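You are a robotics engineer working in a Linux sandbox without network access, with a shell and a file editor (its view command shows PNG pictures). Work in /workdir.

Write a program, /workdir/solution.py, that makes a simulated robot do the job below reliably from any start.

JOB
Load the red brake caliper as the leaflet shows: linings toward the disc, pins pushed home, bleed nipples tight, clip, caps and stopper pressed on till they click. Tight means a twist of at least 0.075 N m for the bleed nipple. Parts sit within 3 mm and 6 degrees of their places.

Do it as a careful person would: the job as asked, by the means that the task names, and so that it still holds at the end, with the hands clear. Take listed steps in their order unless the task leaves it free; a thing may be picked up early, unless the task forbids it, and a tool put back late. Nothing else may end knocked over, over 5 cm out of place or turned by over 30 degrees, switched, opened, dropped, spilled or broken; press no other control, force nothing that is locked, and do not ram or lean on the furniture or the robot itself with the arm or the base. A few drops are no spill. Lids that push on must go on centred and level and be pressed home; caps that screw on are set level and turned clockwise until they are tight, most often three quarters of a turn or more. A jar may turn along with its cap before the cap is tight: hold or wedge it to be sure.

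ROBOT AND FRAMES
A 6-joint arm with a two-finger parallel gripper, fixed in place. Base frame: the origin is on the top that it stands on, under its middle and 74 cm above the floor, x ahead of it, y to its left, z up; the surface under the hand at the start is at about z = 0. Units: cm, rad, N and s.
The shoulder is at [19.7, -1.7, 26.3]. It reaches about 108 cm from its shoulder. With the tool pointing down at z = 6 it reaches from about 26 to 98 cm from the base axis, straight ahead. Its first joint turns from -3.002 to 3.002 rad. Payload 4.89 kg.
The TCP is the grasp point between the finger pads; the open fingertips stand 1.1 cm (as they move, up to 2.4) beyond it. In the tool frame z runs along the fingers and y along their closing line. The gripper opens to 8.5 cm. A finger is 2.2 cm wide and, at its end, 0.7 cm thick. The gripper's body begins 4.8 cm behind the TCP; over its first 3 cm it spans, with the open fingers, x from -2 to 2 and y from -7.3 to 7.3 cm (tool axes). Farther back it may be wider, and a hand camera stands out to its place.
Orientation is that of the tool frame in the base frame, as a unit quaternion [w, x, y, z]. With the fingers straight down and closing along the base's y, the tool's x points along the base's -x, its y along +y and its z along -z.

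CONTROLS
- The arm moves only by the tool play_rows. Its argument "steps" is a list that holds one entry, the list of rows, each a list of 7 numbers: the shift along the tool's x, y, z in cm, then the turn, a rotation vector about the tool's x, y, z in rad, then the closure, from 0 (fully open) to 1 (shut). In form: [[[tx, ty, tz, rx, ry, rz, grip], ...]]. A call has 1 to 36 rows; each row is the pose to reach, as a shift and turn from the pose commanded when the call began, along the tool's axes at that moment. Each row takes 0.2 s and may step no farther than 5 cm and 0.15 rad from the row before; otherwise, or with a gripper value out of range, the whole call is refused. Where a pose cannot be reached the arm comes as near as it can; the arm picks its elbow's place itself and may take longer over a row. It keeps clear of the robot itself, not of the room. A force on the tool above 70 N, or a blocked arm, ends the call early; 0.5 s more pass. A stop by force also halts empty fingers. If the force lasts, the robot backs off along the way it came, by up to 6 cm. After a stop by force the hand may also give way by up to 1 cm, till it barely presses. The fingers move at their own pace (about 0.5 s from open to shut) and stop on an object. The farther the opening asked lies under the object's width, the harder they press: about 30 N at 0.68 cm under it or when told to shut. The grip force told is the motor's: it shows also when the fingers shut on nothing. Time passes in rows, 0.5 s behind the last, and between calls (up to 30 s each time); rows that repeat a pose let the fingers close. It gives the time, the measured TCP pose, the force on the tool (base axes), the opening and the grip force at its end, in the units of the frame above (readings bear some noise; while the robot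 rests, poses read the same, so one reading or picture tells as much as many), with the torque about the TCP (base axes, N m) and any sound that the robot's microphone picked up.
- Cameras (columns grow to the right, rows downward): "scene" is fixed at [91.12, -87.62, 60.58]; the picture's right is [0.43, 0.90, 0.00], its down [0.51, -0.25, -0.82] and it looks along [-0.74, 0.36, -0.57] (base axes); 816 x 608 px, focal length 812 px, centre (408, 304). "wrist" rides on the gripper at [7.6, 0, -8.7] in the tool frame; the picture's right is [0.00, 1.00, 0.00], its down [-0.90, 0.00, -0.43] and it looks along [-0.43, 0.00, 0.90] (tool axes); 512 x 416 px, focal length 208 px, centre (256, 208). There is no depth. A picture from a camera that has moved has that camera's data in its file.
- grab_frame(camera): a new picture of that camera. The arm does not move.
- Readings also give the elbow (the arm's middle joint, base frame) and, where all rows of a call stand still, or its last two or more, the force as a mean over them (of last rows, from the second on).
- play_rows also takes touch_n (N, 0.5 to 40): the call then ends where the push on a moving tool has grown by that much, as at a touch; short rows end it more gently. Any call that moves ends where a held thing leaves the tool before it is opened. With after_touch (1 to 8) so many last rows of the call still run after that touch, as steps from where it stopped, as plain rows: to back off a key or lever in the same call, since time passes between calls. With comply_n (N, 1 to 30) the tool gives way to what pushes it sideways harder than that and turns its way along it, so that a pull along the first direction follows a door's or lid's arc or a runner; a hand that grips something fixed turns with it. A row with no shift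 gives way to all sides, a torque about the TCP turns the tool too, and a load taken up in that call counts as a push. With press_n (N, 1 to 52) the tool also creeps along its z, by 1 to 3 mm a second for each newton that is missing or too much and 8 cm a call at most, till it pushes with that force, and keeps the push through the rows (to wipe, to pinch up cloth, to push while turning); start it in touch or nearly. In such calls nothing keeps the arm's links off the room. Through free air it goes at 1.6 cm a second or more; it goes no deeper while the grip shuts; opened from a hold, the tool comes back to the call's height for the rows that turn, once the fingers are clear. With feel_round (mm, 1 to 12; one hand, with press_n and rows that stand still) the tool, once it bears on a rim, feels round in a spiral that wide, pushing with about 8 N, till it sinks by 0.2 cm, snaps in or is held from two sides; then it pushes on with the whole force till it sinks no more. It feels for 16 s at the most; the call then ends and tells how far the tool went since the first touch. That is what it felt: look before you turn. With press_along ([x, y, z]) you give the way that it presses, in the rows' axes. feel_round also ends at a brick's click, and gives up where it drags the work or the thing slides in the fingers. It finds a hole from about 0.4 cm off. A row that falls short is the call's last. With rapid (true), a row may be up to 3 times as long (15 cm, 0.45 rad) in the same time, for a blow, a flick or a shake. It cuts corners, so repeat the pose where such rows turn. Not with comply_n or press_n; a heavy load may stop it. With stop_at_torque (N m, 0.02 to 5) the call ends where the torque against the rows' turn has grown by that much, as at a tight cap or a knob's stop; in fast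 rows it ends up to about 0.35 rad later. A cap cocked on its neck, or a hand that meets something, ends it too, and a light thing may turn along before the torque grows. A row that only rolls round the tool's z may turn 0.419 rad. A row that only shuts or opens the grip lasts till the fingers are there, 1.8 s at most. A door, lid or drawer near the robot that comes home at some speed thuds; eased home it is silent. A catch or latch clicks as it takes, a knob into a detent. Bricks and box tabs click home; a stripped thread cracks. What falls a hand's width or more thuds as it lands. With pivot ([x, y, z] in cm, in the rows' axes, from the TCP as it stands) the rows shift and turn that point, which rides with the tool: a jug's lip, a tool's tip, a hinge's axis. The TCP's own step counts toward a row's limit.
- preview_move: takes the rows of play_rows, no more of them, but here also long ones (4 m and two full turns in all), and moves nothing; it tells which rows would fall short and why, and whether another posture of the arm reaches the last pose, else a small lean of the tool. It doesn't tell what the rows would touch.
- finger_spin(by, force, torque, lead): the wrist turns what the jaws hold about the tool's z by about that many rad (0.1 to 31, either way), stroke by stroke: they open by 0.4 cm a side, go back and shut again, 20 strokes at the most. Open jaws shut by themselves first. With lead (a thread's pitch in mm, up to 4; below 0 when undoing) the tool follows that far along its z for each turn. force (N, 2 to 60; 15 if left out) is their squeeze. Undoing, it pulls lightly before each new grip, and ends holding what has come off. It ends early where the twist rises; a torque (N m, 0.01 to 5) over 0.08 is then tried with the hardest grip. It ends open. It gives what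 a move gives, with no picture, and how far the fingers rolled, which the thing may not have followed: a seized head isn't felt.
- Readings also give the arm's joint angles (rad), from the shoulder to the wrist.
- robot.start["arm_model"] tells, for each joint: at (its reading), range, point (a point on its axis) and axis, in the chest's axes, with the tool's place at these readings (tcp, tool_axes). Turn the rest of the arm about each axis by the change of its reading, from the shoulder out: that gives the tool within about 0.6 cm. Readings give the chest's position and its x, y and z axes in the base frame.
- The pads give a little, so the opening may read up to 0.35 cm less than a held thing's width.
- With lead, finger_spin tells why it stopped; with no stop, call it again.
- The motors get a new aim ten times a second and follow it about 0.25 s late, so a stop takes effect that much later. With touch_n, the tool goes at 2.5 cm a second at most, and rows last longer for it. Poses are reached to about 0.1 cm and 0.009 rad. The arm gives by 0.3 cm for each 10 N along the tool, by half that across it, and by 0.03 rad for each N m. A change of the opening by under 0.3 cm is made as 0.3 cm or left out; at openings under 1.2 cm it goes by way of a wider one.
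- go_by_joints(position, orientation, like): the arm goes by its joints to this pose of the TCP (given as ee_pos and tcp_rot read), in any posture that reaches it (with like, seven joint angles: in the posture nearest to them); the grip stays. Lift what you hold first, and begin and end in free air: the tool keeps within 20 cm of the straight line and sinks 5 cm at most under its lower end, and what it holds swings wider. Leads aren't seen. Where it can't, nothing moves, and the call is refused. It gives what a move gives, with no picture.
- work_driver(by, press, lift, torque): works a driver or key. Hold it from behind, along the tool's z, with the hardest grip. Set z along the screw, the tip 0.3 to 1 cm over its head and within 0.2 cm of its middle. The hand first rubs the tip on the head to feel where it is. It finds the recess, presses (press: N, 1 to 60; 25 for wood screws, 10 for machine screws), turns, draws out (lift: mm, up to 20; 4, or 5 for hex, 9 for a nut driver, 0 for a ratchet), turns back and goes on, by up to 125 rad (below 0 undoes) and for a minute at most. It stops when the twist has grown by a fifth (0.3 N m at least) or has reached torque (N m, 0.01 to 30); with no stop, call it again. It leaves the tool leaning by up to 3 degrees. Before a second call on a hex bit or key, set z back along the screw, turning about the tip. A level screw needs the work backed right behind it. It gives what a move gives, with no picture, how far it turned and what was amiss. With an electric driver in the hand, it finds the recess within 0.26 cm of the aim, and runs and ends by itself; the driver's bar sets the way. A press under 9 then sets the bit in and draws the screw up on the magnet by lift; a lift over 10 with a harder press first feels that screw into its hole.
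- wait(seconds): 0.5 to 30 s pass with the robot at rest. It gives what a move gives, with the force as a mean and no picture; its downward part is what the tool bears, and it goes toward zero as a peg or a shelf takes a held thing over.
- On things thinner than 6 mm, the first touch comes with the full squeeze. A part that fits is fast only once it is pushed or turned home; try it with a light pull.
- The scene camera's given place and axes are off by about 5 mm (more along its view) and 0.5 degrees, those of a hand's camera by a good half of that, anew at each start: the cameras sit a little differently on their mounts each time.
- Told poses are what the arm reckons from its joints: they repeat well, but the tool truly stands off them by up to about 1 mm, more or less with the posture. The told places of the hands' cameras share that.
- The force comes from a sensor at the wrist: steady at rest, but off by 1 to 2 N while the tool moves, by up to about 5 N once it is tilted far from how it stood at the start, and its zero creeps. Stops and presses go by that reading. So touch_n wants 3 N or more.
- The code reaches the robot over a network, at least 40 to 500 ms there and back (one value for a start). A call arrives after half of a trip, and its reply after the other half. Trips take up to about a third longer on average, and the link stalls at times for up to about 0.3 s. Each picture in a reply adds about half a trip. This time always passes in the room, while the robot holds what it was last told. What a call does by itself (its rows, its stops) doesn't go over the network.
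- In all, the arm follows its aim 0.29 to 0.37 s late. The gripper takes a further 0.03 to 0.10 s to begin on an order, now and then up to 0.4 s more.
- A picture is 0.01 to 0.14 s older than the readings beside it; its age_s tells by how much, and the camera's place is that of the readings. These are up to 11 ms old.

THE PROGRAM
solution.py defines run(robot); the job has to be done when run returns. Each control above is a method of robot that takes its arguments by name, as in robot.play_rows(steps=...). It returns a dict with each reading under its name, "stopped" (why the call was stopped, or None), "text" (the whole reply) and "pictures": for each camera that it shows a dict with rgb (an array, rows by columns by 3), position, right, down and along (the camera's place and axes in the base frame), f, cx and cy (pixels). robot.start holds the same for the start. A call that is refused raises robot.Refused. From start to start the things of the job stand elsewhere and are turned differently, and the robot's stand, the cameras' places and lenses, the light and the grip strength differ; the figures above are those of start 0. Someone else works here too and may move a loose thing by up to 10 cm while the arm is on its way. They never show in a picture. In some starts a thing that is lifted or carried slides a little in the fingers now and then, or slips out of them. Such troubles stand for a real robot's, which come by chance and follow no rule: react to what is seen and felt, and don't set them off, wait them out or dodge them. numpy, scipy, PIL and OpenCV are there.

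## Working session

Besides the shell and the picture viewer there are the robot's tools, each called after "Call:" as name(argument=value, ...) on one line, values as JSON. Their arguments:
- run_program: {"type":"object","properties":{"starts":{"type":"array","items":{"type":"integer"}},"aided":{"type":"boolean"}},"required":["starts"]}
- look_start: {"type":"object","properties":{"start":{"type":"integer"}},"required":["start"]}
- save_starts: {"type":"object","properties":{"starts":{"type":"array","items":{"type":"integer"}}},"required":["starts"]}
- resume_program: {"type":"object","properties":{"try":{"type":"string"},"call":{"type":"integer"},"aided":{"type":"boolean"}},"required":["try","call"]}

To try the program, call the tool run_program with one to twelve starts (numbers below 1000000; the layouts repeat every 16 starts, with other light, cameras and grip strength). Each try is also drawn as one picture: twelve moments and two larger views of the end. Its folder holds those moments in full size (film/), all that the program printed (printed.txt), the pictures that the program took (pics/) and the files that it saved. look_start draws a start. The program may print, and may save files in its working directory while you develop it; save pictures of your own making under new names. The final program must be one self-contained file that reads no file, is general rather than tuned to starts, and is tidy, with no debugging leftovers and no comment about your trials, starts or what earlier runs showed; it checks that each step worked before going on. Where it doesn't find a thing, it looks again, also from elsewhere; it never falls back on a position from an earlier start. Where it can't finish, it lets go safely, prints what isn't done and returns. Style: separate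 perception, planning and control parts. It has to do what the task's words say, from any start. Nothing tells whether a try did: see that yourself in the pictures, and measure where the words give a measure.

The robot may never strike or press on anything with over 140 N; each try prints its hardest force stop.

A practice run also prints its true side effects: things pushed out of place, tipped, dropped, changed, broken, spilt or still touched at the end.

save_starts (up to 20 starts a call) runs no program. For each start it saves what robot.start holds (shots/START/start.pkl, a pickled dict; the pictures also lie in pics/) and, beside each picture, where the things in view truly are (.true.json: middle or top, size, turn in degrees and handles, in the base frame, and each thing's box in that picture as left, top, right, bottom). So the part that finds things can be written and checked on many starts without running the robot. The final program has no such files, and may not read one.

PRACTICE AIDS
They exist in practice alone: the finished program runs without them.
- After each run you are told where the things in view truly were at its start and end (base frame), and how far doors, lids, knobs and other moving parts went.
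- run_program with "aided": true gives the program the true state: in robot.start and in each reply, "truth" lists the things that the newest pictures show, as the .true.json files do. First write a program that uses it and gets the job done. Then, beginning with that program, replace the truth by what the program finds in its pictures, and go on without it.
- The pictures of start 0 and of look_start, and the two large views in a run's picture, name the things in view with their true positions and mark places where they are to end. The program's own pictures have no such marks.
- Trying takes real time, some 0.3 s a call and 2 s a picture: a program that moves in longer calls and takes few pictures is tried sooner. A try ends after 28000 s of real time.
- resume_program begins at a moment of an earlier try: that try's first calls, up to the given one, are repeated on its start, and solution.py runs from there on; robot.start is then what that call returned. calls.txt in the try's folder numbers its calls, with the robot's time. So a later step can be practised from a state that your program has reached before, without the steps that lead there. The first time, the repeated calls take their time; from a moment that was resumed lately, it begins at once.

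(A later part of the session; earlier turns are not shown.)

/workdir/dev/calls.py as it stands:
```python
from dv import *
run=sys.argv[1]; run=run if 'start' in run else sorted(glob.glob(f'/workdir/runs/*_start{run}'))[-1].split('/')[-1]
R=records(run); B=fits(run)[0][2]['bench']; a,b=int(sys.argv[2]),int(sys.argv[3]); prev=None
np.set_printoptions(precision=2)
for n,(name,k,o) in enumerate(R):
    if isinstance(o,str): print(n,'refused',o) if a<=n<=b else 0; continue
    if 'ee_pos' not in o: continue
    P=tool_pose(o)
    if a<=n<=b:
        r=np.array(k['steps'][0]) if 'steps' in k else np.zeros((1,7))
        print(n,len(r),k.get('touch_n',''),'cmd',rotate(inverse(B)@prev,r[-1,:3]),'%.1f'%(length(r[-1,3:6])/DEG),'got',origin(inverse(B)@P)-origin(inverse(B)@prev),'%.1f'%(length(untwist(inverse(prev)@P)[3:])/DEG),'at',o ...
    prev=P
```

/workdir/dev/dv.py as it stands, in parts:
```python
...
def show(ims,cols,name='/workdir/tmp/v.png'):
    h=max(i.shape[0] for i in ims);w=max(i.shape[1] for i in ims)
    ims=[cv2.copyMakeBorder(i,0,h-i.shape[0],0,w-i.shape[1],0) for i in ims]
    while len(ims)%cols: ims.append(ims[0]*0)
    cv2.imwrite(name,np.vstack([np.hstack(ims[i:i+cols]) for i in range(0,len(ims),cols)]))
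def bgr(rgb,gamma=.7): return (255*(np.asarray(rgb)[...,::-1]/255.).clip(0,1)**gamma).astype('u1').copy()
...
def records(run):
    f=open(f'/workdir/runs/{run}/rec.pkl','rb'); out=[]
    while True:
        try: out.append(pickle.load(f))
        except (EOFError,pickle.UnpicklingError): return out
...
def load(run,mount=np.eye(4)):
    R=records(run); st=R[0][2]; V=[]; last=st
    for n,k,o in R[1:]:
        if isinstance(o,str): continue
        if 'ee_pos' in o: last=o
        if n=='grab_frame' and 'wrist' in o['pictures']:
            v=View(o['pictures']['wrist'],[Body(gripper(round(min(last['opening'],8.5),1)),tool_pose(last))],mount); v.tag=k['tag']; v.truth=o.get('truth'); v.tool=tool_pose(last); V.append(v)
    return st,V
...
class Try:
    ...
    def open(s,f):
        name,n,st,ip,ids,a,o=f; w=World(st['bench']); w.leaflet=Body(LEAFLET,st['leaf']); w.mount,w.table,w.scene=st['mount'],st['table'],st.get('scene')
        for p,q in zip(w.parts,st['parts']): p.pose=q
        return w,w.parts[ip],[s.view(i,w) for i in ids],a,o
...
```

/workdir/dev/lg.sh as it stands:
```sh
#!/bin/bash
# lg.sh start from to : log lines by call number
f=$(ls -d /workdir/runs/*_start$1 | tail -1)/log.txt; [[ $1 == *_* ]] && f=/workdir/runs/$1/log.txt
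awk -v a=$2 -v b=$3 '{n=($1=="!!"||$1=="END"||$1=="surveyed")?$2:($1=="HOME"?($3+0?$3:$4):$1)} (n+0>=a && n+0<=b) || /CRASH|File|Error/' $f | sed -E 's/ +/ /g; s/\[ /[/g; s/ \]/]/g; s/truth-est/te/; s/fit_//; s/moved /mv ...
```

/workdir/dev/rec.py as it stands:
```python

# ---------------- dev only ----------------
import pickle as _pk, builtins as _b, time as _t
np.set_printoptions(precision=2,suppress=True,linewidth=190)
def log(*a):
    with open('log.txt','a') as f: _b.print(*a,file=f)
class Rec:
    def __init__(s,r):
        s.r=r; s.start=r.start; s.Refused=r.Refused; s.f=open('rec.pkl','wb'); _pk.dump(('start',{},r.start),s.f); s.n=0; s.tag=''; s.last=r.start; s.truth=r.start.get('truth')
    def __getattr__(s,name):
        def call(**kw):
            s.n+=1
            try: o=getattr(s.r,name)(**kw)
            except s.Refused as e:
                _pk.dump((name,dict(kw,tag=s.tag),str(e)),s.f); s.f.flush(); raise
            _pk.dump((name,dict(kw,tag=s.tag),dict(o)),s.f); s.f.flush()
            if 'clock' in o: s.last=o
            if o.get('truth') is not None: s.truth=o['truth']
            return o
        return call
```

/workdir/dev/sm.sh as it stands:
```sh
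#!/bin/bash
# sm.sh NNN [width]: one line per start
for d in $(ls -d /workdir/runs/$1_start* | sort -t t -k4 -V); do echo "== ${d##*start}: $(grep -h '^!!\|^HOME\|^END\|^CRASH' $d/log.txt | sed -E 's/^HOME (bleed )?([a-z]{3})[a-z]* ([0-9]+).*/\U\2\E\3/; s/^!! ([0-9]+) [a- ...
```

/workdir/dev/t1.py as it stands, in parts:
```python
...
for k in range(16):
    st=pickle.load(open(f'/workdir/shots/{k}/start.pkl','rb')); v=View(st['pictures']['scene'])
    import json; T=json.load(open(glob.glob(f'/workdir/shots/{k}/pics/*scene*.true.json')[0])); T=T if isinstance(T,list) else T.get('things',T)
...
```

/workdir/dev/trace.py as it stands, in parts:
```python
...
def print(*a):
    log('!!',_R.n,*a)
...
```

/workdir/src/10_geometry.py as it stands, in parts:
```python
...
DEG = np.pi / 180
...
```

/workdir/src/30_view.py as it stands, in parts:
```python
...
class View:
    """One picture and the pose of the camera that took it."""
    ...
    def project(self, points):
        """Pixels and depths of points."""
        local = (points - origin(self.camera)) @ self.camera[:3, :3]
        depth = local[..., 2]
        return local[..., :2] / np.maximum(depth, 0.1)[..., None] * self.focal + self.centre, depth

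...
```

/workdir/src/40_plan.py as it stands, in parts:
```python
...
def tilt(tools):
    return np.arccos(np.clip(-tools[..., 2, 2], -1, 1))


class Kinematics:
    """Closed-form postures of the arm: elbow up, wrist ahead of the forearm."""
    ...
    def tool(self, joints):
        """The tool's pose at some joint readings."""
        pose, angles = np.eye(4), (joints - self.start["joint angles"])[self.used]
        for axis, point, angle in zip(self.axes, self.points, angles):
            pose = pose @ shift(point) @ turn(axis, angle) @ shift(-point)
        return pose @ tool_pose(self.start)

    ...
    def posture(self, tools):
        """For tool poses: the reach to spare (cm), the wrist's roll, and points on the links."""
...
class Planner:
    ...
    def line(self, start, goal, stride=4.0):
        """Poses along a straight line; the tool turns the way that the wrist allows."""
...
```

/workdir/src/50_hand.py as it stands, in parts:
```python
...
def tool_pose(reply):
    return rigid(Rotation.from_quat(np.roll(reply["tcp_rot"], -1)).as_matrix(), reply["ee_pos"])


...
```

```bash
cd /workdir; dev/sm.sh 026; grep -h ^END runs/026_*/log.txt | tr '\n' ';'
```

```text
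== 0: PAD69 PAD107 SHI141 SHI175 PIN212 PIN249 CLI285 NIP332 345:SLIP NIP419 CAP452 CAP487 STO538 CLI544 CAP550 CAP556 STO562 END 563 
== 1: PAD69 PAD107 SHI143 SHI177 PIN214 PIN251 CLI288 NIP361 NIP408 CAP442 CAP513 STO606 CLI612 CAP618 CAP624 STO630 END 631 
== 11: PAD71 PAD110 SHI145 SHI179 PIN216 PIN253 CLI290 NIP363 369:noway 375:noway 381:noway 388:noway 394:noway 401:noway 407:noway 414:noway 420:noway 441:noway 447:noway !! 515 Stopped: could not fit the bleed  END 516 
== 12: PAD71 PAD108 SHI150 SHI184 PIN221 PIN258 282:moved 354:the arm did not get to its place 361:noway 374:the arm did not get to its place 381:noway 407:noway 413:noway 419:noway 448:moved CLI500 NIP572 NIP645 CAP680 CAP716 755:SLIP STO810 CLI816 CAP822 CAP828 STO834 END 835 
== 14: PAD72 PAD109 SHI144 SHI180 PIN217 PIN254 CLI290 NIP339 NIP415 CAP448 CAP480 STO554 CLI560 CAP566 CAP572 STO578 END 579 
== 15: PAD69 PAD108 SHI144 SHI178 PIN215 PIN287 CLI323 NIP370 NIP419 CAP470 CAP519 STO595 CLI601 CAP607 CAP613 STO619 END 620 
== 4: PAD69 PAD108 SHI142 156:SLIP SHI192 PIN230 PIN268 304:SLIP CLI342 NIP535 NIP604 CAP676 CAP709 STO785 CLI791 CAP797 CAP803 STO809 END 810 
== 41: 61:SLIP PAD285 PAD323 SHI357 SHI393 PIN432 PIN469 CLI507 NIP580 NIP649 CAP685 CAP734 STO787 CLI793 CAP799 CAP805 STO811 END 812 
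== 5: PAD71 PAD110 SHI144 160:SLIP 168:noway 174:noway 180:noway 186:noway 192:noway 198:noway 204:noway 210:noway 216:noway 222:noway 228:noway 234:noway 240:noway !! 240 Stopped: could not fit the shim.  END 241 
== 6: PAD74 PAD112 SHI146 SHI182 PIN220 PIN257 CLI295 NIP365 NIP441 CAP475 CAP524 STO574 CLI580 CAP586 CAP592 STO598 END 599 
== 64: PAD70 PAD109 SHI143 SHI177 PIN214 PIN251 CLI289 NIP336 NIP410 CAP444 CAP477 STO550 CLI556 CAP562 CAP568 STO574 END 575 
== 9: PAD72 PAD111 SHI146 SHI181 PIN218 PIN255 269:the arm did not get to its place 276:noway CLI327 NIP397 NIP467 CAP502 CAP536 545:moved 611:met something STO664 CLI670 CAP676 CAP682 STO688 END 689 
END 563 t=1278 cpu 125 rss 321;END 631 t=1411 cpu 137 rss 324;END 516 t=1206 cpu 116 rss 322;END 835 t=1745 cpu 220 rss 324;END 579 t=1258 cpu 119 rss 316;END 620 t=1245 cpu 123 rss 316;END 810 t=1730 cpu 163 rss 319;END 812 t=1558 cpu 146 rss 310;END 241 t=384 cpu 67 rss 254;END 599 t=1194 cpu 123 rss 333;END 575 t=1236 cpu 131 rss 324;END 689 t=1367 cpu 163 rss 327;
```

```bash
cd /workdir/dev; ./lg.sh 9 255 330 230; ./lg.sh 9 536 664 150 | grep -v held; echo; ./lg.sh 12 258 500 200
```

```text
HOME pin 255 t=476 gap 0.01
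 262 lying clip [45.01 -20.67 2.65] z [-0.74 0.07 0.67] r=0.44 mv1.58 161deg te [-22.26 16.25 -0.35] t0
 262 grasp [42.95 -20.46 4.53] tilt 48 w1.8 o3.2 
 264 SHORT [43.04 -20.43 13.63] F[0.8 3.5 -0.4] w3.24 ["row 20 (row 20: the arm would meet the robot's body; short by 3.0 cm and 0.0 rad)"]
 266 SHORT [42.88 -20.44 13.74] F[0.8 2.7 0.5] w3.24 ["row 6 (row 6: the arm would meet the robot's body; short by 2.8 cm and 0.0 rad)"]
 268 SHORT [42.99 -20.51 13.61] F[0. 2.3 0.2] w3.24 ["row 6 (row 6: the arm would meet the robot's body; short by 2.7 cm and 0.0 rad)"]
!! 269 clip: the arm did not get to its place
 276 lying clip [44.96 -20.65 1.43] z [0.51 -0.04 -0.86] r=0.5 mv1.22 168deg 
 276 grasp None stages
!! 276 clip: found no way to take it
 282 lying clip [47.13 -20.65 2.77] z [-0.67 0.22 0.71] r=0.29 mv2.55 178deg te [-24.38 16.23 -0.47] t0
 290 candidates clip [22.8 -4.3 2.3] 0.41 [-0.9 -6.9 1.9] 0.30 [-2.1 -6.9 1.7] 0.27 [44.2 -18. 2.9] 0.16
 296 lying clip [22.76 -4.36 2.3] z [-0.02 0.01 1.] r=0.61 mv0.04 180deg te [-0.01 -0.06 0.] t0
 296 grasp [22.69 -4.33 5.09] tilt 1 w1.8 o3.2 
 305 place [0. 0. 8.3] gap 0 tilt 0 w1.80
 317 heard snap
 318 press [-0.03 -0. 11.] clicks 1
 327 lying clip [-0. 0.02 8.28] z [-0. 0. 1.] r=0.55 mv0.06 180deg te [-0.02 -0.06 0.02] t0
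HOME clip 327 t=596 gap -0.02
 536 lying cap [5.48 -3.67 9.09] z [0.02 -0.01 1.] r=0.87 mv0.11 1deg te [0.02 -0.04 0.01] t0
HOME cap 536 t=1129 gap -0.01
 542 lying stopper [-16.73 -10.45 0.87] z [0.96 -0.28 0.] r=0.77 mv0.12 9deg te [-0.04 0.02 0.03] t90
 542 grasp [-15.3 -10.88 2.77] tilt 30 w1.7 o3.1 
!! 545 stopper: it has been moved
 553 lying stopper [-22.29 -13.14 1.22] z [-0.26 -0.57 0.78] r=-0.47 mv6.18 114deg te [12.37 2.08 -0.32] t90
 561 candidates stopper [-9.9 -11.2 0.9] 0.61
 567 lying stopper [-9.88 -11.14 0.87] z [0.97 -0.24 0.] r=0.79 mv0.05 1deg te [-0.04 0.07 0.03] t90
 567 grasp [-8.42 -11.49 2.77] tilt 30 w1.7 o3.1 
 576 place None w1.68
 576 place [-6. -15. 0.87] gap None tilt 30 w1.68
 590 lying stopper [-5.95 -14.93 0.87] z [0.7 -0.71 0.] r=0.81 mv0.07 1deg te [-0. 0.05 -0.07] t90
 590 grasp [-4.3 -16.6 2.28] tilt 60 w1.7 o3.1 
 611 blocked 1.70 before [-4.34 -16.55 3.98] F[-0.7 0.8 0.4] w3.12
!! 611 stopper: the fingers met something
 619 lying stopper [-5.97 -14.86 0.87] z [0.71 -0.71 0.] r=0.78 mv0.07 0deg te [0.01 -0.02 -0.07] t90
 619 grasp [-4.92 -15.92 2.77] tilt 30 w1.7 o3.1 
 628 place [-5.5 -3.7 8.] gap 0.5 tilt 60 w1.68
 642 lying stopper [-5.49 -3.72 7.57] z [-0. -0. 1.] r=1.01 mv0.43 1deg te [-0.04 0.01 0.03] t0
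 648 blocked 0.71 before [-5.5 -3.69 11.18] F[-0.6 0.3 0.5] w0.00
 654 heard snap
 655 press [-5.53 -3.7 11.03] clicks 4
 656 poke [-5.5 -3.7 11.07] True gap 0.00
 664 lying stopper [-5.5 -3.76 7.49] z [0. 0.02 1.] r=1.0 mv0.06 1deg te [-0.04 0.04 0.01] t0
HOME stopper 664 t=1340 gap -0.01

HOME pin 258 t=502 gap 0.00
 265 lying None
 273 candidates clip [0.7 -6.8 4.] 0.39 [9.1 3.9 1.7] 0.29 [43.7 -20.9 1.4] 0.29 [-42.4 -25.9 1.2] 0.21
 279 lying clip [-0.19 -6.68 2.6] z [-0.11 0.06 -0.99] r=0.38 mv1.66 86deg te [-8.74 13.15 -1.7] t0
 279 grasp [-0.1 -8.38 3.37] tilt 63 w6.2 o7.6 stages
!! 282 clip: it has been moved
 290 lying clip [-0.77 -6.65 2.12] z [-0.05 0.06 -1.] r=0.3 mv0.75 180deg te [-8.16 13.13 -1.22] t0
 298 candidates clip [-7.3 -38.4 1.4] 0.46 [27.4 -38.6 1.2] 0.38 [4.6 7. 5.9] 0.31 [-8.9 6.5 0.8] 0.29
 304 lying clip [-9.11 -39.18 0.9] z [-0. -1. 0.] r=-0.18 mv2.08 173deg te [0.18 45.66 -0.] t0
 310 lying clip [29.68 -43.19 2.7] z [-0.52 -0.62 0.58] r=0.24 mv5.35 76deg te [-38.6 49.66 -1.8] t0
 316 lying clip [6.77 6.71 3.59] z [0.02 -1. -0.07] r=0.03 mv3.12 174deg te [-15.7 -0.23 -2.69] t0
 340 candidates clip [36.7 -28.8 1.5] 0.68 [-44.3 -42.4 4.6] 0.53 [41.3 -20.3 1.7] 0.50 [39.8 -23.4 1.3] 0.40
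 346 lying clip [41.31 -26.29 2.82] z [-0.75 0.19 0.63] r=0.4 mv5.38 168deg te [-50.23 32.76 -1.92] t0
 346 grasp [39.21 -25.74 4.59] tilt 51 w1.8 o3.2 
 349 SHORT [39.2 -25.74 13.74] F[-1.1 0.9 1.9] w3.19 ["row 6 (row 6: the arm would meet the robot's body; short by 2.9 cm and 0.0 rad)"]
 351 SHORT [39.22 -25.71 13.68] F[-0.6 1.2 1.2] w3.19 ["row 6 (row 6: the arm would meet the robot's body; short by 2.4 cm and 0.0 rad)"]
 353 SHORT [39.21 -25.77 13.76] F[-0.2 0.8 1.3] w3.19 ["row 6 (row 6: the arm would meet the robot's body; short by 2.6 cm and 0.0 rad)"]
!! 354 clip: the arm did not get to its place
 361 lying clip [40.04 -25.83 1.41] z [0.49 -0.04 -0.87] r=0.55 mv1.95 160deg te [-48.97 32.3 -0.51] t0
 361 grasp None stages
!! 361 clip: found no way to take it
 367 lying clip [41.16 -27.61 3.03] z [-0.7 0.32 0.64] r=0.45 mv2.65 156deg te [-50.09 34.08 -2.13] t0
 367 grasp [39.28 -26.74 4.75] tilt 50 w1.8 o3.2 
 369 SHORT [39.32 -26.74 13.52] F[-1.3 1.3 1.7] w3.24 ["row 17 (row 17: the arm would meet the robot's body; short by 2.6 cm and 0.0 rad)"]
 371 SHORT [39.24 -26.78 13.56] F[-0.4 1. 1.2] w3.24 ["row 6 (row 6: the arm would meet the robot's body; short by 2.4 cm and 0.0 rad)"]
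 373 SHORT [39.27 -26.68 13.64] F[-1.5 1.3 1.1] w3.24 ["row 6 (row 6: the arm would meet the robot's body; short by 2.4 cm and 0.0 rad)"]
!! 374 clip: the arm did not get to its place
 381 lying clip [40.72 -26.7 2.36] z [0.7 -0.31 -0.65] r=0.64 mv1.21 179deg te [-49.65 33.17 -1.46] t0
 381 grasp None stages
!! 381 clip: found no way to take it
 387 lying clip [41.65 -25.34 3.02] z [-0.72 0.31 0.62] r=0.3 mv1.77 179deg te [-50.58 31.81 -2.12] t0
 395 candidates clip [37.9 -8.7 3.5] 0.51 [44.1 -16.4 2.2] 0.41 [44.3 -11.7 1.3] 0.36 [43.4 -26.7 2.5] 0.33
 401 lying clip [36.98 -5.12 2.57] z [0.91 0.06 0.42] r=-0.27 mv3.76 81deg te [-45.91 11.59 -1.67] t0
 407 lying clip [46.23 -17.06 2.69] z [-0.57 -0.24 0.79] r=0.41 mv2.31 170deg te [-55.16 23.53 -1.79] t0
 407 grasp None 
!! 407 clip: found no way to take it
 413 lying clip [46.17 -16.84 2.66] z [-0.56 -0.23 0.8] r=0.38 mv0.22 1deg te [-55.1 23.31 -1.76] t0
 413 grasp None 
!! 413 clip: found no way to take it
 419 lying clip [47.95 -14.49 3.22] z [-0.7 -0.47 0.54] r=0.35 mv3.00 179deg te [-56.88 20.96 -2.32] t0
 419 grasp None 
!! 419 clip: found no way to take it
 425 lying None
 433 candidates clip [42.5 -36.5 3.2] 0.64 [-3.7 -6.9 1.7] 0.35 [46.5 -28.7 2.5] 0.28 [1.4 0.3 11.2] 0.21
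 439 lying clip [44.18 -41.04 1.19] z [0.02 0.94 -0.33] r=0.03 mv5.24 129deg te [-53.11 47.51 -0.29] t0
 445 lying clip [-1.79 -6.75 2.88] z [0.15 0.08 -0.98] r=0.44 mv2.24 5deg te [-7.14 13.22 -1.98] t0
 445 grasp [-1.96 -8.35 4.03] tilt 50 w6.2 o7.6 stages
!! 448 clip: it has been moved
 456 lying clip [-1.18 -6.73 2.34] z [0.04 -0.08 -1.] r=0.23 mv0.82 11deg te [-7.75 13.2 -1.44] t0
 464 candidates clip [-8.9 6.5 0.9] 0.45 [25.1 -37.7 2.2] 0.41 [7.7 -4.3 2.] 0.16
 470 lying clip [-8.87 6.49 0.92] z [-0.01 0.01 1.] r=0.44 mv0.09 1deg te [-0.06 -0.02 -0.02] t0
 470 grasp [-8.91 6.53 3.71] tilt 1 w1.8 o3.2 
 478 place [0. 0. 8.3] gap 0 tilt 0 w1.80
 485 blocked 0.18 before [0.03 -0. 11.31] F[0.5 -0.2 1.3] w1.80
 490 heard snap
 491 press [0.06 -0.02 11.12] clicks 1
 500 lying clip [-0. 0.04 8.26] z [0. 0.01 1.] r=0.62 mv0.09 180deg te [-0.01 -0.08 0.04] t0
HOME clip 500 t=936 gap -0.04
```

```bash
cd /workdir/dev; python3 calls.py 026_start9 592 600 | cut -c1-190; cat > _t.py <<'E'
from dv import *
R=records('026_start9'); K=Kinematics(R[0][2]); print(K.hand,K.link,K.offset)
for n in (595,611):
    P=tool_pose(R[n][2]); print(R[n][2]['joint angles'],K.posture(P)[2].round(1).tolist(),R[n][2]['elbow'])
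# lowest knuckle heights in all tries
for run in sorted(glob.glob('/workdir/runs/026_*')):
    R=records(run.split('/')[-1]); K=Kinematics(R[0][2]); P=np.array([tool_pose(o) for n,k,o in R if isinstance(o,dict) and 'ee_pos' in o]); L=K.posture(P)[2]
    back=L[:,2]+.6*(L[:,2]-L[:,1]); print(run[-7:],L[:,2,2].min().round(1),back[:,2].min().round(1),(tilt(P).max()/DEG).round(),end='; ')
ims=[]
for k in (14,57,7):
    s=pickle.load(open(f'/workdir/shots/{k}/start.pkl','rb')); v=View(s['pictures']['scene'])
    g=np.moveaxis(np.mgrid[-30:30:.15,-30:30:.15,8:9],0,-1)[:,:,0]; px,d=v.project(g); im=bgr(cv2.remap(v.rgb,np.float32(px[...,0]),np.float32(px[...,1]),1).transpose(1,0,2)[::-1],.6)
    for u in range(-20,30,10):
        a=int((u+30)/.15); cv2.line(im,(a,0),(a,400),(0,255,255)); cv2.line(im,(0,400-a),(400,400-a),(0,255,255)); cv2.putText(im,str(u),(a,395),0,.4,(0,0,255)); cv2.putText(im,str(u),(0,400-a),0,.4,(0,0,255))
    ims.append(im)
show(ims,3)
E
python3 _t.py
```

```text
592 23  cmd [ 2.16 -2.96 -0.39] 128.4 got [ 2.18 -2.97 -0.37] 128.2 at [ -4.27 -16.61   4.4 ] F [-0.9  1.7 -1.7] w 3.12  
594 2 5 cmd [-0.01  0.   -0.63] 0.1 got [-0.01  0.01 -0.61] 0.0 at [ -4.28 -16.6    3.79] F [-0.6  2.  -1.2] w 3.12  
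595 10 4 cmd [ 0.   -0.01 -1.5 ] 0.0 got [ 0.   -0.   -1.12] 0.2 at [ -4.28 -16.6    2.67] F [-0.7  1.3 -1.3] w 3.12 stopped in row 10: the arm was blocked (forea 
596 2  cmd [ 0.   -0.   -0.26] 0.0 got [-0.03 -0.    0.09] 0.3 at [ -4.31 -16.6    2.76] F [-1.   1.6 -1.3] w 3.12  
597 1 4 cmd [-0.03  0.   -0.13] 0.4 got [0.01 0.01 1.17] 0.0 at [ -4.3  -16.59   3.93] F [-0.4  1.5 -1.4] w 3.12 stopped in row 1: the arm was blocked (forear 
598 2  cmd [ 0.   -0.   -0.26] 0.0 got [ 0.01 -0.02 -0.24] 0.1 at [ -4.29 -16.61   3.69] F [-0.9  1.  -0.9] w 3.12  
599 10 4 cmd [-0.   -0.01 -1.39] 0.4 got [-0.03  0.01 -0.91] 0.2 at [ -4.32 -16.6    2.78] F [-0.4  1.5 -0.5] w 3.12 stopped in row 10: the arm was blocked (forea 
600 2  cmd [ 0.   -0.   -0.26] 0.0 got [-0.01  0.02  0.05] 0.3 at [ -4.33 -16.58   2.83] F [-0.5  1.3 -0.5] w 3.12  
24.201003601331795 10.002234890357919 13.402024047757385
[-0.934, 1.089, 0.0, 1.993, 4.019, 2.117, -2.777] [[44.0, -33.3, 12.4], [44.1, -29.0, 14.9], [40.6, -24.2, 6.9], [35.2, -28.2, 6.9], [29.8, -32.2, 6.9]] [28.92, -29.9, 46.01]
[-0.934, 1.063, 0.0, 2.004, 4.018, 2.119, -2.782] [[44.0, -33.3, 13.5], [44.0, -28.9, 16.0], [40.6, -24.3, 7.9], [35.2, -28.2, 7.9], [29.8, -32.2, 7.9]] [28.61, -29.49, 47.0]
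_start0 21.5 20.1 60.0; _start1 6.9 2.2 60.0; start11 22.1 24.7 60.0; start12 12.0 8.8 63.0; start14 21.6 20.0 60.0; start15 6.9 2.1 60.0; _start4 6.9 2.1 60.0; start41 18.9 16.0 60.0; _start5 26.9 25.4 45.0; _start6 19.1 16.3 60.0; start64 21.4 20.0 60.0; _start9 6.9 2.0 60.0; 
```

View /workdir/tmp/v.png

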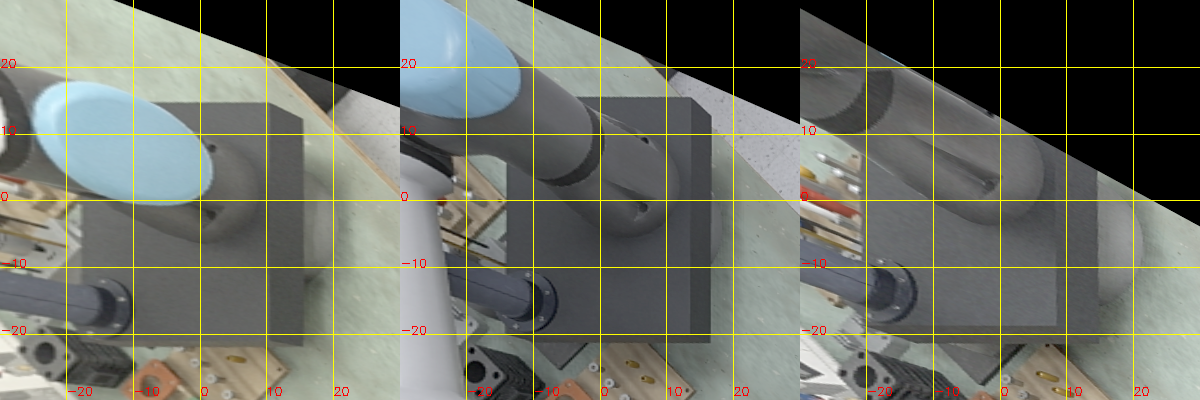

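```bash
cd /workdir/dev; cat > _t.py <<'E'
from dv import *
import collections,re
C=collections.Counter()
for run in sorted(glob.glob('/workdir/runs/02[016]_*')):
    R=records(run.split('/')[-1]); K=Kinematics(R[0][2]); out=[]
    for i,(n,k,o) in enumerate(R):
        if isinstance(o,dict) and o.get('stopped'):
            C[re.sub(r'[-\d.]+','#',o['stopped'])[:170]]+=1
            if 'blocked' in o['stopped']: out.append((i,round(K.posture(tool_pose(o))[2][2,2],1)))
    if out: print(run[-11:],out)
for k,v in C.most_common(): print(v,k)
E
python3 _t.py; ./lg.sh 11 363 516 140 | grep -v 'held\|noway\|found no' | head -60
```

```text
/026_start4 [(743, np.float64(8.0))]
/026_start9 [(595, np.float64(6.9)), (597, np.float64(8.1)), (599, np.float64(6.9)), (601, np.float64(6.9)), (603, np.float64(6.9)), (605, np.float64(8.1)), (607, np.float64(8.0)), (609, np.float64(8.0))]
825 stopped in row #: the force on the tool changed by as much as was asked; the commanded pose now lies on the row's line, as far along as the tool got
72 the twist at the wrist rose to the torque asked for
24 stopped in row #: the held thing left the tool; the commanded pose is now the measured one
9 stopped in row #: the arm was blocked (forearm on something outside); the commanded pose is now the measured one
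 363 lying bleed nipple [5.52 3.7 7.8] z [-0. -0.02 1.] r=0.82 mv0.30 1deg te [-0.01 -0. 0.] t0
HOME bleed nipple 363 t=844 gap -0.00
 369 lying bleed nipple [2.13 6.76 1.3] z [0.97 -0.25 0.] r=0.4 mv0.09 5deg te [-0.02 0.04 -0.] t90
 369 grasp None 
 375 lying bleed nipple [2.15 6.75 1.3] z [0.97 -0.25 0.] r=0.33 mv0.02 0deg te [-0.04 0.05 -0.] t90
 375 grasp None 
 381 lying bleed nipple [2.15 6.76 1.3] z [0.97 -0.26 0.] r=0.32 mv0.01 0deg te [-0.04 0.04 -0.] t90
 381 grasp None 
 388 lying bleed nipple [2.15 6.75 1.3] z [0.97 -0.25 0.] r=0.32 mv0.00 0deg te [-0.04 0.05 -0.] t90
 388 grasp None 
 394 lying bleed nipple [2.15 6.75 1.3] z [0.97 -0.25 0.] r=0.33 mv0.00 0deg te [-0.04 0.05 -0.] t90
 394 grasp None 
 401 lying bleed nipple [2.14 6.76 1.3] z [0.97 -0.26 0.] r=0.35 mv0.01 0deg te [-0.03 0.04 -0.] t90
 401 grasp None 
 407 lying bleed nipple [2.17 6.75 1.3] z [0.97 -0.25 0.] r=0.33 mv0.02 0deg te [-0.06 0.05 -0.] t90
 407 grasp None 
 414 lying bleed nipple [2.14 6.74 1.3] z [0.97 -0.25 0.] r=0.33 mv0.03 0deg te [-0.03 0.06 -0.] t90
 414 grasp None 
 420 lying bleed nipple [2.14 6.77 1.3] z [0.97 -0.26 0.] r=0.33 mv0.03 0deg te [-0.03 0.03 -0.] t90
 420 grasp None 
 427 lying bleed nipple [2.09 6.74 1.3] z [-0.94 0.33 -0.] r=0.28 mv0.06 175deg te [0.02 0.06 0.] t90
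 435 candidates bleed nipple [2.1 6.8 1.4] 0.29
 441 lying bleed nipple [2.07 6.75 1.3] z [0.97 -0.24 0.] r=0.33 mv0.07 15deg te [0.04 0.05 -0.] t90
 441 grasp None 
 447 lying bleed nipple [2.07 6.72 1.3] z [0.97 -0.24 0.] r=0.45 mv0.03 0deg te [0.04 0.08 -0.] t90
 447 grasp None 
 454 lying bleed nipple [2.11 6.76 1.36] z [0.97 -0.25 0.03] r=0.48 mv0.08 3deg te [-0. 0.04 -0.06] t90
 454 grasp [2.38 8.01 3.22] tilt 15 w3.0 o3.7 stages
 462 place [8. -16. 0.7] gap None tilt 0 w3.01
 479 lying bleed nipple [8.17 -16.1 0.86] z [-0.68 -0.73 0.09] r=0.56 mv0.27 7deg te [0.04 0. -0.16] t90
 479 grasp [7.16 -17.2 2.54] tilt 55 w1.6 o3.0 
 487 place [5.5 -3.7 8.3] gap 0.5 tilt 30 w1.61
 502 lying bleed nipple [5.47 -3.74 8.13] z [-0.01 0. 1.] r=0.74 mv0.22 0deg te [0.04 0.04 -0.03] t0
 508 spin (False, 6.283) [5.49 -3.66 10.06] F[0.3 0.5 0.3] w2.48 None
 510 spin (False, 6.283) [5.48 -3.66 10.06] F[-0.3 0.4 0.1] w2.48 None
 512 spin (False, 6.283) [5.54 -3.75 9.97] F[0.2 0.5 -0.2] w2.48 None
 514 spin (True, 0.297) [5.48 -3.61 10.07] F[-0.2 0.2 0.2] w2.33 the twist at the wrist rose to the torque asked for
 515 carry_out raised could not fit the bleed nipple
!! 515 Stopped: could not fit the bleed nipple. Not done: bleed nipple, cap, cap, stopper
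END 516 t=1206 cpu 116 rss 322
```

```bash
cd /workdir/dev; ./lg.sh 4 342 535 130 | grep -v 'held' ; echo; ./lg.sh 41 40 285 130 | grep -v 'held' | head -70
```

```text
 342 lying clip [-0.02 -0.01 8.3] z [-0. -0. 1.] r=0.55 mv0.03 0deg te [0.03 0.01 -0.] t0
HOME clip 342 t=697 gap 0.00
 348 lying bleed nipple [17.7 -9.49 0.7] z [-0.18 0.98 -0.] r=0.63 mv0.09 2deg te [0.01 0.09 -0.] t90
 348 grasp [17.7 -9.48 2.73] tilt 0 w1.6 o3.0 stages
 356 place [9. -15. 0.7] gap None tilt 0 w1.61
 370 lying bleed nipple [9.04 -15.05 0.7] z [-1. 0.02 0.] r=0.62 mv0.09 1deg te [-0.03 0.05 -0.] t90
 370 grasp [7.66 -15.03 2.36] tilt 60 w1.6 o3.0 stages
 378 place [5.5 3.7 8.42] gap 0.62 tilt 30 w1.61
 380 place [5.5 3.7 8.15] gap 0.35 tilt 30 w1.40
 387 blocked 0.43 before [7.18 5.38 9.92] F[-0.6 0.7 1.] w1.40
 392 blocked 0.42 before [7.15 5.41 9.92] F[0. 0.5 1.] w1.40
 397 blocked 0.41 before [7.29 5.43 9.9] F[-0.1 0.4 0.9] w1.40
 402 blocked 0.41 before [7.29 5.24 9.91] F[0. 0.2 1.2] w1.40
 407 blocked 0.40 before [7.15 5.17 9.9] F[-0.3 0.6 0.8] w1.40
 412 blocked 0.40 before [7. 5.24 9.9] F[-0.2 0.4 1.] w1.40
 417 blocked 0.39 before [7. 5.39 9.89] F[-0.7 0.4 1.4] w1.40
 422 blocked 0.40 before [7.13 5.63 9.9] F[-0.3 0.3 1.8] w1.40
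 427 blocked 0.41 before [7.29 5.56 9.91] F[-0.5 0.6 1.4] w1.40
 432 blocked 0.40 before [7.38 5.43 9.9] F[-0.1 0.8 1.3] w1.40
 437 blocked 0.40 before [7.39 5.26 9.9] F[-0.1 0. 1.3] w1.40
 442 blocked 0.41 before [7.34 5.15 9.9] F[-0.5 1. 1.2] w1.40
 447 blocked 0.41 before [7.17 5.06 9.91] F[0. 0.1 1.4] w1.40
 452 blocked 0.40 before [7.05 5.06 9.89] F[0.1 0.2 1.2] w1.40
 457 blocked 0.41 before [6.92 5.25 9.91] F[-0.3 0.8 1.2] w1.40
 462 blocked 0.39 before [6.93 5.4 9.89] F[-0.2 1. 2.2] w1.40
 467 blocked 0.40 before [6.98 5.56 9.9] F[-0.6 0.3 1.4] w1.40
 472 blocked 0.38 before [7.16 5.69 9.88] F[-0.7 0.9 1.6] w1.40
 477 blocked 0.42 before [7.29 5.66 9.92] F[-0.3 0.6 1.6] w1.40
 482 blocked 0.43 before [7.49 5.57 9.93] F[0. 0.6 2.] w1.40
 487 blocked 0.43 before [7.5 5.32 9.93] F[0.1 0.3 0.9] w1.40
 492 blocked 0.43 before [7.47 5.16 9.93] F[-0.1 0.5 0.9] w1.40
 497 blocked 0.42 before [7.29 5. 9.92] F[0.6 0.3 1.8] w1.40
 502 blocked 0.42 before [7.08 4.91 9.91] F[-0.5 0.5 1.7] w1.40
 507 blocked 0.26 before [6.92 4.95 9.75] F[-0.9 3.8 2.5] w1.40
 516 lying bleed nipple [5.48 3.7 8.1] z [-0.01 -0. 1.] r=0.58 mv0.52 1deg te [0.03 0. 0.] t0
 521 spin (False, 6.283) [5.41 3.7 9.99] F[0.4 -0.6 0.7] w2.39 None
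 523 spin (False, 6.283) [5.5 3.73 9.99] F[0.1 -0.8 0.] w2.21 None
 525 spin (False, 6.283) [5.47 3.72 10.] F[0.3 0.1 0.6] w2.21 None
 527 spin (True, 0.157) [5.53 3.71 10.07] F[0. 0. 0.5] w2.21 the twist at the wrist rose to the torque asked for
 535 lying bleed nipple [5.48 3.71 7.82] z [0. -0.01 1.] r=0.77 mv0.28 1deg te [0.03 -0.01 -0.02] t0
HOME bleed nipple 535 t=1094 gap 0.02

 45 candidates clip [22.8 -4.3 2.3] 0.50 [-7.6 -2.8 1.6] 0.11
 45 candidates bleed nipple [2.2 -10.9 0.7] 0.48 [9.5 -10.4 0.7] 0.46 [-16.5 -10.4 1.5] 0.26
 45 candidates bleed nipple [9.5 -10.4 0.7] 0.46 [-16.5 -10.4 1.5] 0.26
 45 candidates stopper [-16.8 -10.5 0.9] 0.60
 45 candidates cap [6.2 15.1 0.7] 0.59 [3.6 11.3 0.7] 0.58
 45 candidates cap [3.6 11.3 0.7] 0.58
surveyed 45 t=73 leaflet [3.36 18.93 0.01]
 51 lying pad [-18.5 -4.23 4.11] z [0. -0.02 1.] r=0.59 mv0.14 1deg te [-0.05 0.09 -0.11] t2
 51 grasp [-18.49 -4.29 7.51] tilt 1 w1.5 o2.9 
 60 place [0. -1.38 5.65] gap 0.4 tilt 0 w1.48
!! 61 pad: it slipped out of the fingers
 70 lying pad [-8.02 -3.11 3.94] z [0.04 -0.02 1.] r=0.52 mv5.40 17deg te [0.01 0.04 -0.14] t2
 70 grasp [-7.84 -7.38 4.92] tilt 16 w1.5 o2.9 stages
 79 place [-18.5 -4.1 4.05] gap None tilt 15 w1.48
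 87 blocked 2.03 before [-22.79 -4.13 7.12] F[1. -1.1 2.3] w1.48
 94 blocked 1.96 before [-22.78 -4.06 7.05] F[3.6 1.4 1.8] w1.48
 99 blocked 1.96 before [-22.68 -4.08 7.05] F[3.1 0.5 2.3] w1.48
 104 blocked 1.95 before [-22.69 -4.16 7.04] F[0.8 -0.3 1.7] w1.48
 109 blocked 1.93 before [-22.84 -4.22 7.02] F[0.5 0. 2.3] w1.48
 114 blocked 1.94 before [-22.92 -4.15 7.03] F[-0.4 -0.1 2.6] w1.48
 119 blocked 1.96 before [-22.93 -4.07 7.05] F[3. 0.1 2.] w1.48
 124 blocked 1.96 before [-22.9 -4.02 7.04] F[5.2 3.5 0.8] w1.48
 129 blocked 1.96 before [-22.73 -4.05 7.04] F[3.6 2.8 2.3] w1.48
 134 blocked 1.95 before [-22.6 -4.07 7.04] F[2.8 0.4 1.4] w1.48
 139 blocked 1.96 before [-22.66 -4.17 7.04] F[0.2 0.3 2.1] w1.48
 144 blocked 1.94 before [-22.73 -4.26 7.02] F[-0.1 -0.3 1.9] w1.48
 149 blocked 1.96 before [-22.86 -4.29 7.04] F[-0.6 -3.3 2.] w1.48
 154 blocked 1.93 before [-23.02 -4.28 7.02] F[0.2 -0.2 1.4] w1.48
 159 blocked 1.96 before [-23.12 -4.12 7.04] F[0.4 0. 2.5] w1.48
 164 blocked 1.94 before [-23.1 -4.05 7.03] F[3. 0.5 1.1] w1.48
 169 blocked 1.96 before [-23.04 -4.07 7.04] F[5.2 2.9 1.5] w1.48
 174 blocked 2.00 before [-22.93 -4.05 7.05] F[1.2 -1.2 2.1] w1.48
 179 blocked 1.98 before [-22.78 -4.06 7.03] F[-0.1 -0.2 1.8] w1.48
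 184 blocked 1.98 before [-22.61 -4.2 7.04] F[-0.1 -0.5 2.1] w1.48
 191 blocked 1.98 before [-22.56 -4.29 7.05] F[-0.9 -4.3 1.9] w1.48
 196 blocked 1.95 before [-22.59 -4.31 7.03] F[-3.4 -6.3 -0.4] w1.48
 203 blocked 1.97 before [-22.73 -4.37 7.05] F[-0.2 -0.6 2.] w1.52
 208 blocked 1.94 before [-22.88 -4.36 7.02] F[0. -0.8 2.2] w1.52
 213 blocked 1.94 before [-23.1 -4.36 7.02] F[0.2 -0.2 2.1] w1.52
 218 blocked 1.94 before [-23.27 -4.26 7.02] F[0.3 0.1 2.1] w1.52
 223 blocked 1.94 before [-23.26 -4.12 7.03] F[1. 0.4 2.5] w1.48
 228 blocked 1.97 before [-23.28 -4.05 7.05] F[5.3 3.1 1.5] w1.48
 233 blocked 2.02 before [-23.17 -4.04 7.08] F[0.5 -0.1 2.3] w1.48
 235 place [-18.5 -4.1 4.05] gap None tilt 15 w1.48
 241 blocked 1.18 before [-23.01 -4.31 8.82] F[0.4 0.3 0.5] w1.48
 245 blocked 6.32 before [-9.49 -15.17 6.24] F[0.2 0.9 2.4] w1.48
 254 lying pad [-5.39 -15.26 3.31] z [-0. -0.03 1.] r=0.66 mv0.19 2deg te [-0.07 0.02 -0.11] t2
 254 grasp [-5.4 -15.35 6.71] tilt 2 w1.5 o2.9 
 263 place [0. -1.38 5.65] gap 0.4 tilt 0 w1.52
 280 blocked 0.57 before [0.02 -1.38 9.59] F[0.4 -0.6 1.5] w0.00
 283 press [0.02 -1.37 9.58] clicks 0
 284 poke [0. -1.38 9.62] True gap 0.00
HOME pad 285 t=453 gap 0.00
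```

```bash
cd /workdir; wc -l src/*.py; cat build.sh
```

```text
    30 src/00_head.py
    80 src/10_geometry.py
   209 src/20_models.py
   158 src/22_kinds.py
   100 src/30_view.py
   105 src/32_edges.py
   275 src/34_parts.py
    65 src/36_bench.py
   178 src/38_world.py
   289 src/40_plan.py
   177 src/42_grips.py
   124 src/50_hand.py
   168 src/52_scout.py
   217 src/54_job.py
  2175 total
#!/bin/bash
cd /workdir; if [ "$1" = final ]; then cat src/*.py > solution.py; else cat src/*.py dev/rec.py dev/trace.py $1 > solution.py; fi; python3 -m pyflakes solution.py 2>/dev/null; python3 -c "import ast;ast.parse(open('/workdir/solution.py').read())"
```

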